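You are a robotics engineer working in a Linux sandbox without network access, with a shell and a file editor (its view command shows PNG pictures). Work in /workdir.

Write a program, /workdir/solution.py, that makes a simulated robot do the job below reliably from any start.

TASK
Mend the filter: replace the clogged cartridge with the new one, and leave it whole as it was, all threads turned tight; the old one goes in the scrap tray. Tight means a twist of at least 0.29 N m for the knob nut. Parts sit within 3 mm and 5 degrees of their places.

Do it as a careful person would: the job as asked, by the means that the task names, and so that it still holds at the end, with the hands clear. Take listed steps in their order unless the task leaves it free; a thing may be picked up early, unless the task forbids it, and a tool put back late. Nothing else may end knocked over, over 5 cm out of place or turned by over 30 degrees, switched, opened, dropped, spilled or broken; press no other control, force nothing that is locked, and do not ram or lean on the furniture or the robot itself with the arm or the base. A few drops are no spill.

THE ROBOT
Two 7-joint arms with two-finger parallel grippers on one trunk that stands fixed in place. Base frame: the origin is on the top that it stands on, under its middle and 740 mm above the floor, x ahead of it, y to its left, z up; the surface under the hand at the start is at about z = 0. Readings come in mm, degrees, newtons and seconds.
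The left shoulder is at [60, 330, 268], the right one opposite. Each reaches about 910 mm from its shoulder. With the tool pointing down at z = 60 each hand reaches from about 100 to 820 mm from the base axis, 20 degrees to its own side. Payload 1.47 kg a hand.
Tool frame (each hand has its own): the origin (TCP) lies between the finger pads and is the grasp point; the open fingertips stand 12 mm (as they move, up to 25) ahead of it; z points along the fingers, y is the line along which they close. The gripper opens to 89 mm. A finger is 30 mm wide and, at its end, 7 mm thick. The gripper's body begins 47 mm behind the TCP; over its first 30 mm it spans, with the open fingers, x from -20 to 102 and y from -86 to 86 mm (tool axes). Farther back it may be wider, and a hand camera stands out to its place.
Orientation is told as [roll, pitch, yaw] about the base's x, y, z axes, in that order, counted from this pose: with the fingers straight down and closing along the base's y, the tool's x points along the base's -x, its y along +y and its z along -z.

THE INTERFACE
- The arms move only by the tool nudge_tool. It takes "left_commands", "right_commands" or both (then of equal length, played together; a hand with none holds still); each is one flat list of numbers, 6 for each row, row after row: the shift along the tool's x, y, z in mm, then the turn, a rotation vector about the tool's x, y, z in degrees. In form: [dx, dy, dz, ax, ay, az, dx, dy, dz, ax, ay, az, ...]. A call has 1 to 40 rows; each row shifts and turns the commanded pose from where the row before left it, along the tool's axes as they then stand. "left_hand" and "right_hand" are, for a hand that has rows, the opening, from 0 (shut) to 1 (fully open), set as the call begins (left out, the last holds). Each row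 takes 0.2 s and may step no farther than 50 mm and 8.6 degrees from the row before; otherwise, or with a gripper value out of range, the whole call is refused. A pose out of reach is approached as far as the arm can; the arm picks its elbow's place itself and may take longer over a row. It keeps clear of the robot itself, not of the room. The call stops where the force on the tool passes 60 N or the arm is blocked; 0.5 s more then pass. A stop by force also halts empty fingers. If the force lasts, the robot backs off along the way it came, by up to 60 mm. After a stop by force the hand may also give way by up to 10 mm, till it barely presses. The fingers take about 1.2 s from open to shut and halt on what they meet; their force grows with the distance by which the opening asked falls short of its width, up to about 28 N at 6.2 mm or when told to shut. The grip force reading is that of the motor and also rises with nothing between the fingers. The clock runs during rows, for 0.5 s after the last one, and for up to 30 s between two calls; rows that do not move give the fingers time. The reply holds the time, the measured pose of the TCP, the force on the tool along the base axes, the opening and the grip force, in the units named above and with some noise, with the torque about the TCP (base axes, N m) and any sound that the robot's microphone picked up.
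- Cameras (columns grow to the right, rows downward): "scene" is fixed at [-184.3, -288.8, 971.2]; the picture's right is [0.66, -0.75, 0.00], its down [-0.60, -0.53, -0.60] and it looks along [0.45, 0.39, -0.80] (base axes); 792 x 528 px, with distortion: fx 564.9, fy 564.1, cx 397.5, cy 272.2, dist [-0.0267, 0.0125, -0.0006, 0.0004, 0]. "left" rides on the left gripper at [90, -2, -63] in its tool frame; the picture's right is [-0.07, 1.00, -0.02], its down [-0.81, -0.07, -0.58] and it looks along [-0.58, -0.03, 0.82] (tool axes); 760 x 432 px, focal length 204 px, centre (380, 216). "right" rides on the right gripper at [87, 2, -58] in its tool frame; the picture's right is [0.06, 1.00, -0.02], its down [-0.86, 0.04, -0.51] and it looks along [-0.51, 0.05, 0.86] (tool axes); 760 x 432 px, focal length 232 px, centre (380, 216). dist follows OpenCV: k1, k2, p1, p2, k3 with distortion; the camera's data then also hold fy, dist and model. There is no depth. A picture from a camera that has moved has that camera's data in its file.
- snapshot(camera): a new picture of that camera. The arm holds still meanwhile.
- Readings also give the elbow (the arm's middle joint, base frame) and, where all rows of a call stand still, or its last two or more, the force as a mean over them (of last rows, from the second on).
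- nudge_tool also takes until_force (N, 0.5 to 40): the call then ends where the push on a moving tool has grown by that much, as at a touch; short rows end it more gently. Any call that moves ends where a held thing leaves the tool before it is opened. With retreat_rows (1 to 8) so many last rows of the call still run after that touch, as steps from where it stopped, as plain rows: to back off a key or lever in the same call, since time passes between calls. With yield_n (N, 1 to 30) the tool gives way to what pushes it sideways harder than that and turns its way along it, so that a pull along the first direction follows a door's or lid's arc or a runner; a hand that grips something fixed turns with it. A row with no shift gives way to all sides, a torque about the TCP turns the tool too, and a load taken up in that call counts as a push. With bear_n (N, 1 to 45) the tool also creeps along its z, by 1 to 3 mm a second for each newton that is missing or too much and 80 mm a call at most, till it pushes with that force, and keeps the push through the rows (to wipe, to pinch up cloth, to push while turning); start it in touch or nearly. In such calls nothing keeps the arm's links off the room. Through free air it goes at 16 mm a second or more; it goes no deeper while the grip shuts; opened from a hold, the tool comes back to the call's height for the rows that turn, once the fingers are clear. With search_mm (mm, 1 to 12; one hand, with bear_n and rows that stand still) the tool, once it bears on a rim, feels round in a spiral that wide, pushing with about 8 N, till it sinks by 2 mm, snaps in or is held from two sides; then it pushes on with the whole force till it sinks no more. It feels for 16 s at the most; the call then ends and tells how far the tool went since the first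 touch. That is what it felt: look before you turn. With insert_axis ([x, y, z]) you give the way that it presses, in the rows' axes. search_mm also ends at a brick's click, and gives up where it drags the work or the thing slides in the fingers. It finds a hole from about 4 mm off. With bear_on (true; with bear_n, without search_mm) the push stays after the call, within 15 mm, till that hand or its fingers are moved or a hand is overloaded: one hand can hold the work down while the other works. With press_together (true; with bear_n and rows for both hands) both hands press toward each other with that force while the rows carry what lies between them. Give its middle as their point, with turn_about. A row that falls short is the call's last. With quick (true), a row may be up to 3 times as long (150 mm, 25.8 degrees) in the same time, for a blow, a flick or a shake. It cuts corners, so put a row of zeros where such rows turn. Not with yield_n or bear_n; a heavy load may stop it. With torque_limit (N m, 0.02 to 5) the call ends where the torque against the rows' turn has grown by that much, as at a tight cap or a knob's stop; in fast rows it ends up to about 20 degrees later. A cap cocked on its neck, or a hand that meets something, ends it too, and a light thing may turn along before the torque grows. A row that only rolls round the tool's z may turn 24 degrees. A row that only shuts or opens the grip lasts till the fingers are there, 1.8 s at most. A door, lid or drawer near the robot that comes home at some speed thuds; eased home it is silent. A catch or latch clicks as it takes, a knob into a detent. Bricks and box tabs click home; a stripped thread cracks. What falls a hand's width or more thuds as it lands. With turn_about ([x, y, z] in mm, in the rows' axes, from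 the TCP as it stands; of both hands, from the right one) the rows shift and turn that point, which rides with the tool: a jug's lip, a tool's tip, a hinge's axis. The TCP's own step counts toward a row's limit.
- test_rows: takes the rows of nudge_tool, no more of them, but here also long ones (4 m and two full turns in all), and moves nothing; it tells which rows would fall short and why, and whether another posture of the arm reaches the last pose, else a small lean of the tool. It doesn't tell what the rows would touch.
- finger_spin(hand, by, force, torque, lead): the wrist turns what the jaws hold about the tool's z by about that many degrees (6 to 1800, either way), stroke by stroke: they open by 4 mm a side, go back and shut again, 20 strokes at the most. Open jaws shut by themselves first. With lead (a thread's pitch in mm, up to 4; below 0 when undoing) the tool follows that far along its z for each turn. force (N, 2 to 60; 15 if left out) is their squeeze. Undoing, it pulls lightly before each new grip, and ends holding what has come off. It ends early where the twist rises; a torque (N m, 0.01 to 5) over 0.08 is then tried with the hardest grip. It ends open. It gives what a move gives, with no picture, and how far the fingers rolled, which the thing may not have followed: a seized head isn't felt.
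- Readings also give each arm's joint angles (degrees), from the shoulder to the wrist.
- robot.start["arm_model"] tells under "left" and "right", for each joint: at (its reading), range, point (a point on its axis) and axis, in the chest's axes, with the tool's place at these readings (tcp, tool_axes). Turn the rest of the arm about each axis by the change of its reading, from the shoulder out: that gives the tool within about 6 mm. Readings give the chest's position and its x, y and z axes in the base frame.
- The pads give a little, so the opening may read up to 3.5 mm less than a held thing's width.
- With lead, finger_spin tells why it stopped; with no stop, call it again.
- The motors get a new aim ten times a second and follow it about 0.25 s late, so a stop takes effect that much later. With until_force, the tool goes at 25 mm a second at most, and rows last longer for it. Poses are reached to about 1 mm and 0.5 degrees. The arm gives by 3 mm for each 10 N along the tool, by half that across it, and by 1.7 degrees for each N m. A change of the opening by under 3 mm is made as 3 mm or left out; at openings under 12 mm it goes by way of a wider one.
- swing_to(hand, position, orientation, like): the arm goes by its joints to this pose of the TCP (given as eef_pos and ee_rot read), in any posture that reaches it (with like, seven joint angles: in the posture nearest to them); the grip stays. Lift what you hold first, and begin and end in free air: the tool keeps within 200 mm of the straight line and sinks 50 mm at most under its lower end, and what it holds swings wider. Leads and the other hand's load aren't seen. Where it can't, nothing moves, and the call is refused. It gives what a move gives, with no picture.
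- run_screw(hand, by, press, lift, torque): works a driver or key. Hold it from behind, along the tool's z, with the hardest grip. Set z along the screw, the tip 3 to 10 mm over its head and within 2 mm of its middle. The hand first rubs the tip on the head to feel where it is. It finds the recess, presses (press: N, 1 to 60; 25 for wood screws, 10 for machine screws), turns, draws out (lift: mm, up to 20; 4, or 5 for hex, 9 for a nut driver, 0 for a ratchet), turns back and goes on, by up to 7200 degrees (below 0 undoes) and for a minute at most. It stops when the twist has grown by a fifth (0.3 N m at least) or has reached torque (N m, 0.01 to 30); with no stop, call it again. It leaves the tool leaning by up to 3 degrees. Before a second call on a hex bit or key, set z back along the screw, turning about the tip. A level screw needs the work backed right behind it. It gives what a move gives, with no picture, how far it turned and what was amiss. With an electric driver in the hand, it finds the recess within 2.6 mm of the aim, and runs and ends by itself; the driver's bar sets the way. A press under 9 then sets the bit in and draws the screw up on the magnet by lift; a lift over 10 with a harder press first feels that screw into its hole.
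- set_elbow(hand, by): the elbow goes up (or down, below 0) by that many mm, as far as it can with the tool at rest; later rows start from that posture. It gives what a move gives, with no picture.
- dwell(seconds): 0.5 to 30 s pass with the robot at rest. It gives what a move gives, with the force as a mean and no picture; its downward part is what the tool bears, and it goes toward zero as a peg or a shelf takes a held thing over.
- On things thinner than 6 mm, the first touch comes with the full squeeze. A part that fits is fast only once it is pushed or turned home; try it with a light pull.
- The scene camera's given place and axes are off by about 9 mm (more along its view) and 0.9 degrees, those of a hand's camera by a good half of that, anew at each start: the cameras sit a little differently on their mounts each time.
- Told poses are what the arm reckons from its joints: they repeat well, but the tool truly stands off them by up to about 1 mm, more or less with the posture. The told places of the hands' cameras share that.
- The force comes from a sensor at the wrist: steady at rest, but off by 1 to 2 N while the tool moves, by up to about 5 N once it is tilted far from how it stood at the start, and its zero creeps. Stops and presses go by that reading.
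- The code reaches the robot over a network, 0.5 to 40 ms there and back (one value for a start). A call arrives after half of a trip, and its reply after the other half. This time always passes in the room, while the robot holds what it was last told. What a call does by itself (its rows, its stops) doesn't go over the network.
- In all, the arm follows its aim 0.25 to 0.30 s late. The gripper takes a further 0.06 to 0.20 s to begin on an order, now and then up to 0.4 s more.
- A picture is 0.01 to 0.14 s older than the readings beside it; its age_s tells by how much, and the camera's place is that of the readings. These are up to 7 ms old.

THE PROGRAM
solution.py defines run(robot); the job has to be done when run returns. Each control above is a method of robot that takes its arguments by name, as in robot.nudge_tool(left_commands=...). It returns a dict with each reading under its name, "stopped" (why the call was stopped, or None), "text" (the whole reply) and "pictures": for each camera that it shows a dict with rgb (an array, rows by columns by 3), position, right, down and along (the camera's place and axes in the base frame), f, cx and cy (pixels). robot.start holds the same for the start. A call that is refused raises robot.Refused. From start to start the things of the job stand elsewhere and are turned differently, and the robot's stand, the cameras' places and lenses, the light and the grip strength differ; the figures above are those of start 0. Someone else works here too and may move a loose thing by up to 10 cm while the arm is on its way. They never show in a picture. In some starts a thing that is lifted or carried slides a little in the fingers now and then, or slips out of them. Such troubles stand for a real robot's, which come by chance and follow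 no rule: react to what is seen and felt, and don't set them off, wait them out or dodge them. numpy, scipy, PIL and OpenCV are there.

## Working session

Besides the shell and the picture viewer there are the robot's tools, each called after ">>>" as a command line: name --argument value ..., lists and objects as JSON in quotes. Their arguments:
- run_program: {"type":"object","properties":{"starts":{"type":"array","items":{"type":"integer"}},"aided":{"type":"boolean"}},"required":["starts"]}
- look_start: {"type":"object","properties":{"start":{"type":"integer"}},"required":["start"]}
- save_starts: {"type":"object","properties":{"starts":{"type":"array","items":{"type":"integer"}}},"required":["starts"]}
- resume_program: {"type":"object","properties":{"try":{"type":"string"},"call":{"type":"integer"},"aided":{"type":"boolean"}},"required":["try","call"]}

Start 0 reads:
time_s: 0.0
left_eef_pos: [490.5, 373.6, 345.2]
left_ee_rot: [0.0, 0.0, 0.0]
left_ft_force: [0.0, 0.0, 0.0]
left_wrist_torque: [0.01, 0.0, 0.0]
left_opening: 88.9
left_finger_force: 0.1
left_joint angles: [89.9, -45.4, -64.3, 104.2, -40.3, 97.3, -151.7]
left_elbow: [107.0, 523.0, 490.1]
right_eef_pos: [381.8, -86.2, 394.2]
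right_ee_rot: [0.0, -0.1, -0.1]
right_ft_force: [-0.1, 0.0, 0.0]
right_wrist_torque: [0.0, 0.0, 0.0]
right_opening: 88.9
right_finger_force: 0.1
right_joint angles: [43.8, -13.1, -5.6, 103.4, -1.3, 89.7, -141.6]
right_elbow: [51.7, -344.9, 565.1]
chest position: [0.0, 0.0, 267.9]
chest axes: [[1.0, -0.0003, 0.0], [0.0003, 1.0, 0.0], [0.0, 0.0, 1.0]]
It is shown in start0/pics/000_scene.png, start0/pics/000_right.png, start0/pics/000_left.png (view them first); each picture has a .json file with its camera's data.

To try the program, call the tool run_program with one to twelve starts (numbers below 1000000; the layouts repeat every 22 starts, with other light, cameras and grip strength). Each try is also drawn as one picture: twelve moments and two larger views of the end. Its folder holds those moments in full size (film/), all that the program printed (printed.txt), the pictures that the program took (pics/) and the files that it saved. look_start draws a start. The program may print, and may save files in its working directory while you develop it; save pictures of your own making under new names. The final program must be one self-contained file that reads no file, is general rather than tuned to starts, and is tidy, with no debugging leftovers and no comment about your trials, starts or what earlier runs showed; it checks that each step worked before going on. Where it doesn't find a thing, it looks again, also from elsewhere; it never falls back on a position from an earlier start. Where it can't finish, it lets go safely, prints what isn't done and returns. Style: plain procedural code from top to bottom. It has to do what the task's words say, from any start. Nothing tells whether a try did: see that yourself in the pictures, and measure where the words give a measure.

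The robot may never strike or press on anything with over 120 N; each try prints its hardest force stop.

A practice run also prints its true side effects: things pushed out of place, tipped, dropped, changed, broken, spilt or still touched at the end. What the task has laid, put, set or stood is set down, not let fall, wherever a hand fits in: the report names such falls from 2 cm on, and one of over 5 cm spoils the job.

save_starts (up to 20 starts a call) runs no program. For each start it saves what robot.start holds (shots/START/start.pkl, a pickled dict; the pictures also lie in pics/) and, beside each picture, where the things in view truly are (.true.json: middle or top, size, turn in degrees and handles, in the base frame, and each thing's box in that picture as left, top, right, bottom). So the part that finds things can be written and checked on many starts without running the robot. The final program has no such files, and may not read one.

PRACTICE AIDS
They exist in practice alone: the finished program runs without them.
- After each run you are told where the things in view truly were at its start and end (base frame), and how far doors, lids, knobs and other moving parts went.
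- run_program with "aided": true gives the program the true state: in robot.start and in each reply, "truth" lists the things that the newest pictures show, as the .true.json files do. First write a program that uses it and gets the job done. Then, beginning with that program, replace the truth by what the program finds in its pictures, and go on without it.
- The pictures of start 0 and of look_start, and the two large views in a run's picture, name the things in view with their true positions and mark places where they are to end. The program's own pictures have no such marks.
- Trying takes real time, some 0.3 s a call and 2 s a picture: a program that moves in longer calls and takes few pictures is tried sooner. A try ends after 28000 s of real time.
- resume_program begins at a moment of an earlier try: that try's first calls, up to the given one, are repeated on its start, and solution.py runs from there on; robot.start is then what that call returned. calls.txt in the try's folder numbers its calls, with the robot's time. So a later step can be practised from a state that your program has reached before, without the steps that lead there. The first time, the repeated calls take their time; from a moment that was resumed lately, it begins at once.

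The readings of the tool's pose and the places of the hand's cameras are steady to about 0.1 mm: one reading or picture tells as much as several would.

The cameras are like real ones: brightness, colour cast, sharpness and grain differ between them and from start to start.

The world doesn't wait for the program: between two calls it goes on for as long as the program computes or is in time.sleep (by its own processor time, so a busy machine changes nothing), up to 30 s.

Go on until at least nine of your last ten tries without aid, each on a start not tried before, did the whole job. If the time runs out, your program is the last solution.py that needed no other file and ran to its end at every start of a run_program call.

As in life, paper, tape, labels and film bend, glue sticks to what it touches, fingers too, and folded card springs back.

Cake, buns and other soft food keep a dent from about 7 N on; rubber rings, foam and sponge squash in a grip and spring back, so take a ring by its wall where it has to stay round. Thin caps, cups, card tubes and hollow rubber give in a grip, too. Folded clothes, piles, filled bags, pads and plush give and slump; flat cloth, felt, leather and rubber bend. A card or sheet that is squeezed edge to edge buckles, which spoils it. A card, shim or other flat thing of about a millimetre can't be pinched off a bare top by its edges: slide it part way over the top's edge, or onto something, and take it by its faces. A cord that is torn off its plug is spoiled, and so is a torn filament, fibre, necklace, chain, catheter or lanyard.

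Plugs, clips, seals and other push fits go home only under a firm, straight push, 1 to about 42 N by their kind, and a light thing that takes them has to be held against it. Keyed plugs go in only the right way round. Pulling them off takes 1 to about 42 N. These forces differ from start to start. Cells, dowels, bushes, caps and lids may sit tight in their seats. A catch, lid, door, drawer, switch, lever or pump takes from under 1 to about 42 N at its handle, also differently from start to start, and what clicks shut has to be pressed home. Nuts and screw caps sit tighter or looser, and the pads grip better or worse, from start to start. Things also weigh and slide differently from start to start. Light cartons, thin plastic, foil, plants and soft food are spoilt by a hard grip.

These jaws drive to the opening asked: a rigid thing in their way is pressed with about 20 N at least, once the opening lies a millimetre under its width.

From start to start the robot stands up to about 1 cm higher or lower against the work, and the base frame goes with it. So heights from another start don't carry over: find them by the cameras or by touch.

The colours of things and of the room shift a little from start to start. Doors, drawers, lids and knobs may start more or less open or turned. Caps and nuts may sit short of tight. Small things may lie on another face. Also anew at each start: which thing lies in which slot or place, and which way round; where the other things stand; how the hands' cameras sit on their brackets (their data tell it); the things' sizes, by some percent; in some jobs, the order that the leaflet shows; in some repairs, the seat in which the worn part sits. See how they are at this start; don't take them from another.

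```bash
cd /workdir && ls -laR . | head -50 && cat start0/pics/*.json && nproc && free -g && python3 -c "import cv2, scipy, numpy; print(cv2.__version__, scipy.__version__, numpy.__version__)"
```

```text
.:
total 16
drwxr-xr-x  4 agent agent 4096 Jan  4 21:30 .
drwxr-xr-x 22 root  root  4096 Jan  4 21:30 ..
drwxr-xr-x  2 agent agent 4096 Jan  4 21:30 pics
drwxr-xr-x  3 agent agent 4096 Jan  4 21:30 start0

./pics:
total 8
drwxr-xr-x 2 agent agent 4096 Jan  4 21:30 .
drwxr-xr-x 4 agent agent 4096 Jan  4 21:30 ..

./start0:
total 12
drwxr-xr-x 3 agent agent 4096 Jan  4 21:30 .
drwxr-xr-x 4 agent agent 4096 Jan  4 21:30 ..
drwxr-xr-x 2 agent agent 4096 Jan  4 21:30 pics

./start0/pics:
total 1564
drwxr-xr-x 2 agent agent   4096 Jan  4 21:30 .
drwxr-xr-x 3 agent agent   4096 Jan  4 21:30 ..
-rw-r--r-- 1 agent agent    196 Jan  1  1970 000_left.json
-rw-r--r-- 1 agent agent 417188 Jan  1  1970 000_left.png
-rw-r--r-- 1 agent agent    193 Jan  1  1970 000_right.json
-rw-r--r-- 1 agent agent 463302 Jan  1  1970 000_right.png
-rw-r--r-- 1 agent agent    276 Jan  1  1970 000_scene.json
-rw-r--r-- 1 agent agent 693932 Jan  1  1970 000_scene.png
{"position": [401.1, 372.1, 408.8], "right": [0.0738, 0.9971, 0.0195], "down": [0.8125, -0.0714, 0.5787], "along": [0.5784, -0.0268, -0.8153], "f": 204.2, "cx": 380.0, "cy": 216.0, "age_s": 0.024}{"position": [295.2, -83.9, 452.0], "right": [-0.0552, 0.9983, 0.0217], "down": [0.8595, 0.0364, 0.5098], "along": [0.5082, 0.0469, -0.86], "f": 232.3, "cx": 380.0, "cy": 216.0, "age_s": 0.045}{"position": [-184.3, -288.8, 971.2], "right": [0.6583, -0.7528, 0.0], "down": [-0.6035, -0.5278, -0.5977], "along": [0.4499, 0.3935, -0.8017], "f": 564.9, "cx": 397.5, "cy": 272.2, "fy": 564.1, "dist": [-0.0267, 0.0125, -0.0006, 0.0004, 0], "model": "radial",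 "age_s": 0.108}2
               total        used        free      shared  buff/cache   available
Mem:               3           0           3           0           0           3
Swap:              0           0           0
4.12.0 1.16.1 2.3.5
```

View /workdir/start0/pics/000_scene.png

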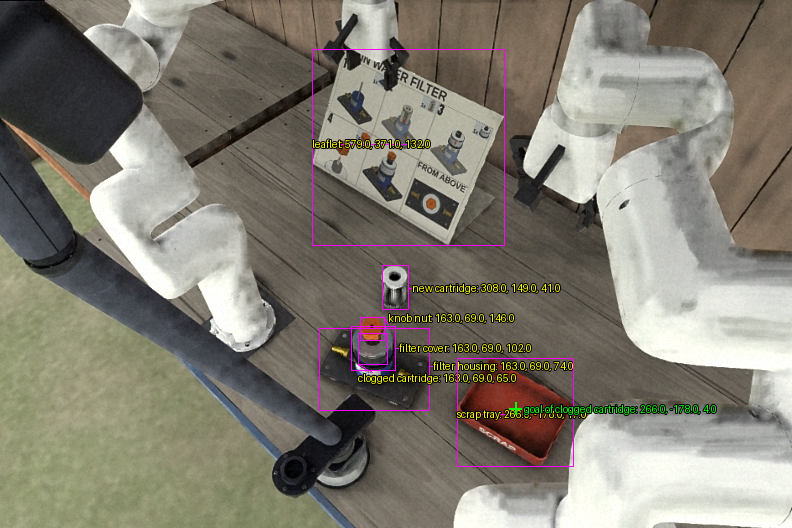

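View /workdir/start0/pics/000_right.png

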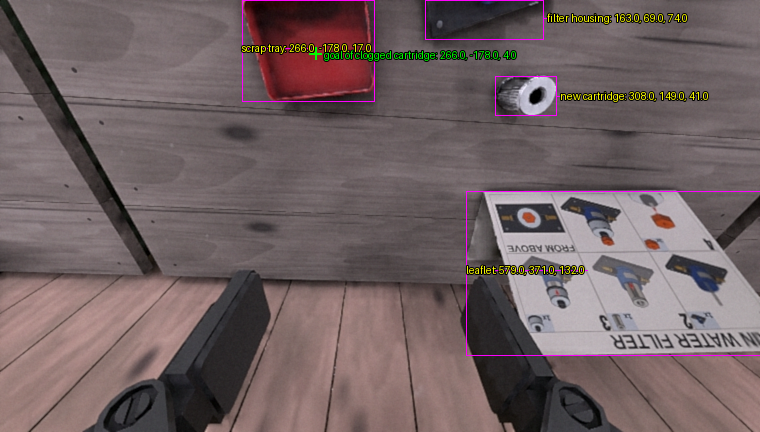

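View /workdir/start0/pics/000_left.png

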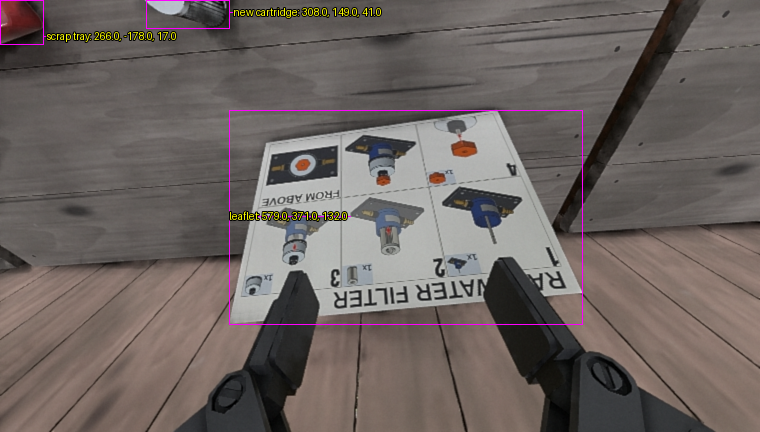

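>>> save_starts --starts '[0,1,2,3,4,5,6,7,8,9,10,11,12,13,14,15,16,17,18,19]'

```text
shots/0: start.pkl, pics/000_scene.true.json, pics/000_right.true.json, pics/000_left.true.json
shots/1: start.pkl, pics/000_scene.true.json, pics/000_right.true.json, pics/000_left.true.json
shots/2: start.pkl, pics/000_scene.true.json, pics/000_right.true.json, pics/000_left.true.json
shots/3: start.pkl, pics/000_scene.true.json, pics/000_right.true.json, pics/000_left.true.json
shots/4: start.pkl, pics/000_scene.true.json, pics/000_right.true.json, pics/000_left.true.json
shots/5: start.pkl, pics/000_scene.true.json, pics/000_right.true.json, pics/000_left.true.json
shots/6: start.pkl, pics/000_scene.true.json, pics/000_right.true.json, pics/000_left.true.json
shots/7: start.pkl, pics/000_scene.true.json, pics/000_right.true.json, pics/000_left.true.json
shots/8: start.pkl, pics/000_scene.true.json, pics/000_right.true.json, pics/000_left.true.json
shots/9: start.pkl, pics/000_scene.true.json, pics/000_right.true.json, pics/000_left.true.json
shots/10: start.pkl, pics/000_scene.true.json, pics/000_right.true.json, pics/000_left.true.json
shots/11: start.pkl, pics/000_scene.true.json, pics/000_right.true.json, pics/000_left.true.json
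shots/12: start.pkl, pics/000_scene.true.json, pics/000_right.true.json, pics/000_left.true.json
shots/13: start.pkl, pics/000_scene.true.json, pics/000_right.true.json, pics/000_left.true.json
shots/14: start.pkl, pics/000_scene.true.json, pics/000_right.true.json, pics/000_left.true.json
shots/15: start.pkl, pics/000_scene.true.json, pics/000_right.true.json, pics/000_left.true.json
shots/16: start.pkl, pics/000_scene.true.json, pics/000_right.true.json, pics/000_left.true.json
shots/17: start.pkl, pics/000_scene.true.json, pics/000_right.true.json, pics/000_left.true.json
shots/18: start.pkl, pics/000_scene.true.json, pics/000_right.true.json, pics/000_left.true.json
shots/19: start.pkl, pics/000_scene.true.json, pics/000_right.true.json, pics/000_left.true.json
```

```bash
cd /workdir && ls shots/0 shots/0/pics && cat shots/0/pics/000_scene.true.json && python3 -c "
import pickle
s=pickle.load(open('shots/0/start.pkl','rb'))
for k,v in s.items():
    if k=='pictures':
        for c,p in v.items(): print(c,{a:(b if a!='rgb' else b.shape) for a,b in p.items()})
    else: print(k,':',v)
"
```

```text
shots/0:
pics
start.pkl

shots/0/pics:
000_left.json
000_left.png
000_left.true.json
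000_right.json
000_right.png
000_right.true.json
000_scene.json
000_scene.png
000_scene.true.json
{"time_s": 0.0, "things": [{"name": "filter housing", "centre": [163.0, 69.0, 74.0], "size": [186.0, 102.0, 149.0], "yaw": -71.0, "tilt": 0, "foot_top_z": [0.0, 148.0], "box": [319, 328, 429, 410]}, {"name": "new cartridge", "centre": [308.0, 149.0, 41.0], "size": [50.0, 50.0, 82.0], "yaw": -78.0, "tilt": 0, "foot_top_z": [0.0, 82.0], "box": [382, 265, 408, 309]}, {"name": "filter cover", "centre": [163.0, 69.0, 102.0], "size": [77.0, 77.0, 64.0], "yaw": -71.0, "tilt": 0, "foot_top_z": [70.0, 135.0], "box": [351, 326, 395, 370]}, {"name": "knob nut", "centre": [163.0, 69.0, 146.0], "size": [41.0, 41.0, 22.0], "yaw": 73.0, "tilt": 0, "foot_top_z": [135.0, 157.0], "box": [360, 317, 384, 340]}, {"name": "clogged cartridge", "centre": [163.0, 69.0, 65.0], "size": [50.0, 50.0, 82.0], "yaw": -71.0, "tilt": 0, "foot_top_z": [24.0, 106.0], "box": [358, 333, 387, 364]}, {"name": "tray", "top": [266.0, -178.0, 4.0], "size": [163.0, 121.0], "yaw": -82.0}, {"name": "leaflet", "centre": [579.0, 371.0, 132.0], "size": [420.0, 193.0, 265.0], "yaw": -87.0, "tilt": 0, "foot_top_z": [0.0, 265.0], "box": [312, 49, 504, 245]}, {"name": "scrap tray", "centre": [266.0, -178.0, 17.0], "size": [169.0, 127.0, 35.0], "yaw": -82.0, "tilt": 0, "foot_top_z": [0.0, 35.0], "box": [457, 358, 573, 466]}]}stopped : None
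text : time_s: 0.0
left_eef_pos: [490.5, 373.6, 345.2]
left_ee_rot: [0.0, 0.0, 0.0]
left_ft_force: [0.0, 0.0, 0.0]
left_wrist_torque: [0.01, 0.0, 0.0]
left_opening: 88.9
left_finger_force: 0.1
left_joint angles: [89.9, -45.4, -64.3, 104.2, -40.3, 97.3, -151.7]
left_elbow: [107.0, 523.0, 490.1]
right_eef_pos: [381.8, -86.2, 394.2]
right_ee_rot: [0.0, -0.1, -0.1]
right_ft_force: [-0.1, 0.0, 0.0]
right_wrist_torque: [0.0, 0.0, 0.0]
right_opening: 88.9
right_finger_force: 0.1
right_joint angles: [43.8, -13.1, -5.6, 103.4, -1.3, 89.7, -141.6]
right_elbow: [51.7, -344.9, 565.1]
chest position: [0.0, 0.0, 267.9]
chest axes: [[1.0, -0.0003, 0.0], [0.0003, 1.0, 0.0], [0.0, 0.0, 1.0]]
time_s : 0.0
left_eef_pos : [490.5, 373.6, 345.2]
left_ee_rot : [0.0, 0.0, 0.0]
left_ft_force : [0.0, 0.0, 0.0]
left_wrist_torque : [0.01, 0.0, 0.0]
left_opening : 88.9
left_finger_force : 0.1
left_joint angles : [89.9, -45.4, -64.3, 104.2, -40.3, 97.3, -151.7]
left_elbow : [107.0, 523.0, 490.1]
right_eef_pos : [381.8, -86.2, 394.2]
right_ee_rot : [0.0, -0.1, -0.1]
right_ft_force : [-0.1, 0.0, 0.0]
right_wrist_torque : [0.0, 0.0, 0.0]
right_opening : 88.9
right_finger_force : 0.1
right_joint angles : [43.8, -13.1, -5.6, 103.4, -1.3, 89.7, -141.6]
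right_elbow : [51.7, -344.9, 565.1]
chest position : [0.0, 0.0, 267.9]
chest axes : [[1.0, -0.0003, 0.0], [0.0003, 1.0, 0.0], [0.0, 0.0, 1.0]]
scene {'position': array([-184.3, -288.8,  971.2]), 'right': array([ 0.6583, -0.7528,  0.    ]), 'down': array([-0.6035, -0.5278, -0.5977]), 'along': array([ 0.4499,  0.3935, -0.8017]), 'f': 564.9, 'cx': 397.5, 'cy': 272.2, 'fy': 564.1, 'dist': array([-0.0267,  0.0125, -0.0006,  0.0004,  0.    ]), 'model': 'radial', 'age_s': 0.108, 'rgb': (528, 792, 3)}
right {'position': array([295.2, -83.9, 452. ]), 'right': array([-0.0552,  0.9983,  0.0217]), 'down': array([0.8595, 0.0364, 0.5098]), 'along': array([ 0.5082,  0.0469, -0.86  ]), 'f': 232.3, 'cx': 380.0, 'cy': 216.0, 'age_s': 0.045, 'rgb': (432, 760, 3)}
left {'position': array([401.1, 372.1, 408.8]), 'right': array([0.0738, 0.9971, 0.0195]), 'down': array([ 0.8125, -0.0714,  0.5787]), 'along': array([ 0.5784, -0.0268, -0.8153]), 'f': 204.2, 'cx': 380.0, 'cy': 216.0, 'age_s': 0.024, 'rgb': (432, 760, 3)}
arm_model : {'left': {'at': [89.92, -45.42, -64.29, 104.25, -40.31, 97.27, -151.73], 'range': [[-175.0, 175.0], [-116.0, 118.0], [-175.0, 175.0], [-3.0, 181.0], [-175.0, 175.0], [-95.0, 178.0], [-175.0, 175.0]], 'point': [[60.0, 330.0, 0.0], [60.0, 330.0, 0.0], [59.7, 538.7, 205.7], [107.0, 522.8, 221.9], [423.5, 409.8, 323.9], [423.5, 409.8, 323.9], [490.5, 373.8, 226.9]], 'axis': [[0.0, 0.0, -1.0], [1.0, 0.0013, 0.0], [0.0009, -0.7123, -0.7019], [0.4329, 0.633, -0.6418], [-0.8739, 0.4692, -0.1268], [0.4731, 0.881, -0.0002], [-0.0001, 0.0002, 1.0]], 'slides': [False, False, False, False, False, False, False], 'tcp': [490.5, 373.8, 77.2], 'tool_axes': [[-1.0, -0.0006, -0.0001], [-0.0006, 1.0, -0.0002], [0.0001, -0.0002, -1.0]]}, 'right': {'at': [43.81, -13.14, -5.61, 103.36, -1.3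, 89.67, -141.56], 'range': [[-175.0, 175.0], [-116.0, 118.0], [-175.0, 175.0], [-3.0, 181.0], [-175.0, 175.0], [-95.0, 178.0], [-175.0, 175.0]], 'point': [[60.0, -330.0, 0.0], [60.0, -330.0, 0.0], [12.0, -376.1, 285.4], [52.2, -344.6, 297.2], [322.2, -133.1, 373.0], [322.2, -133.1, 373.0], [381.8, -86.0, 276.1]], 'axis': [[0.0, 0.0, 1.0], [-0.6923, 0.7216, 0.0], [-0.164, -0.1573, 0.9738], [-0.6203, 0.784, 0.0222], [0.7842, 0.6206, -0.005], [-0.6206, 0.7842, -0.0004], [0.0009, 0.0002, -1.0]], 'slides': [False, False, False, False, False, False, False], 'tcp': [382.0, -85.9, 126.3], 'tool_axes': [[-1.0, 0.0014, -0.0009], [0.0014, 1.0, 0.0002], [0.0009, 0.0002, -1.0]]}}
```

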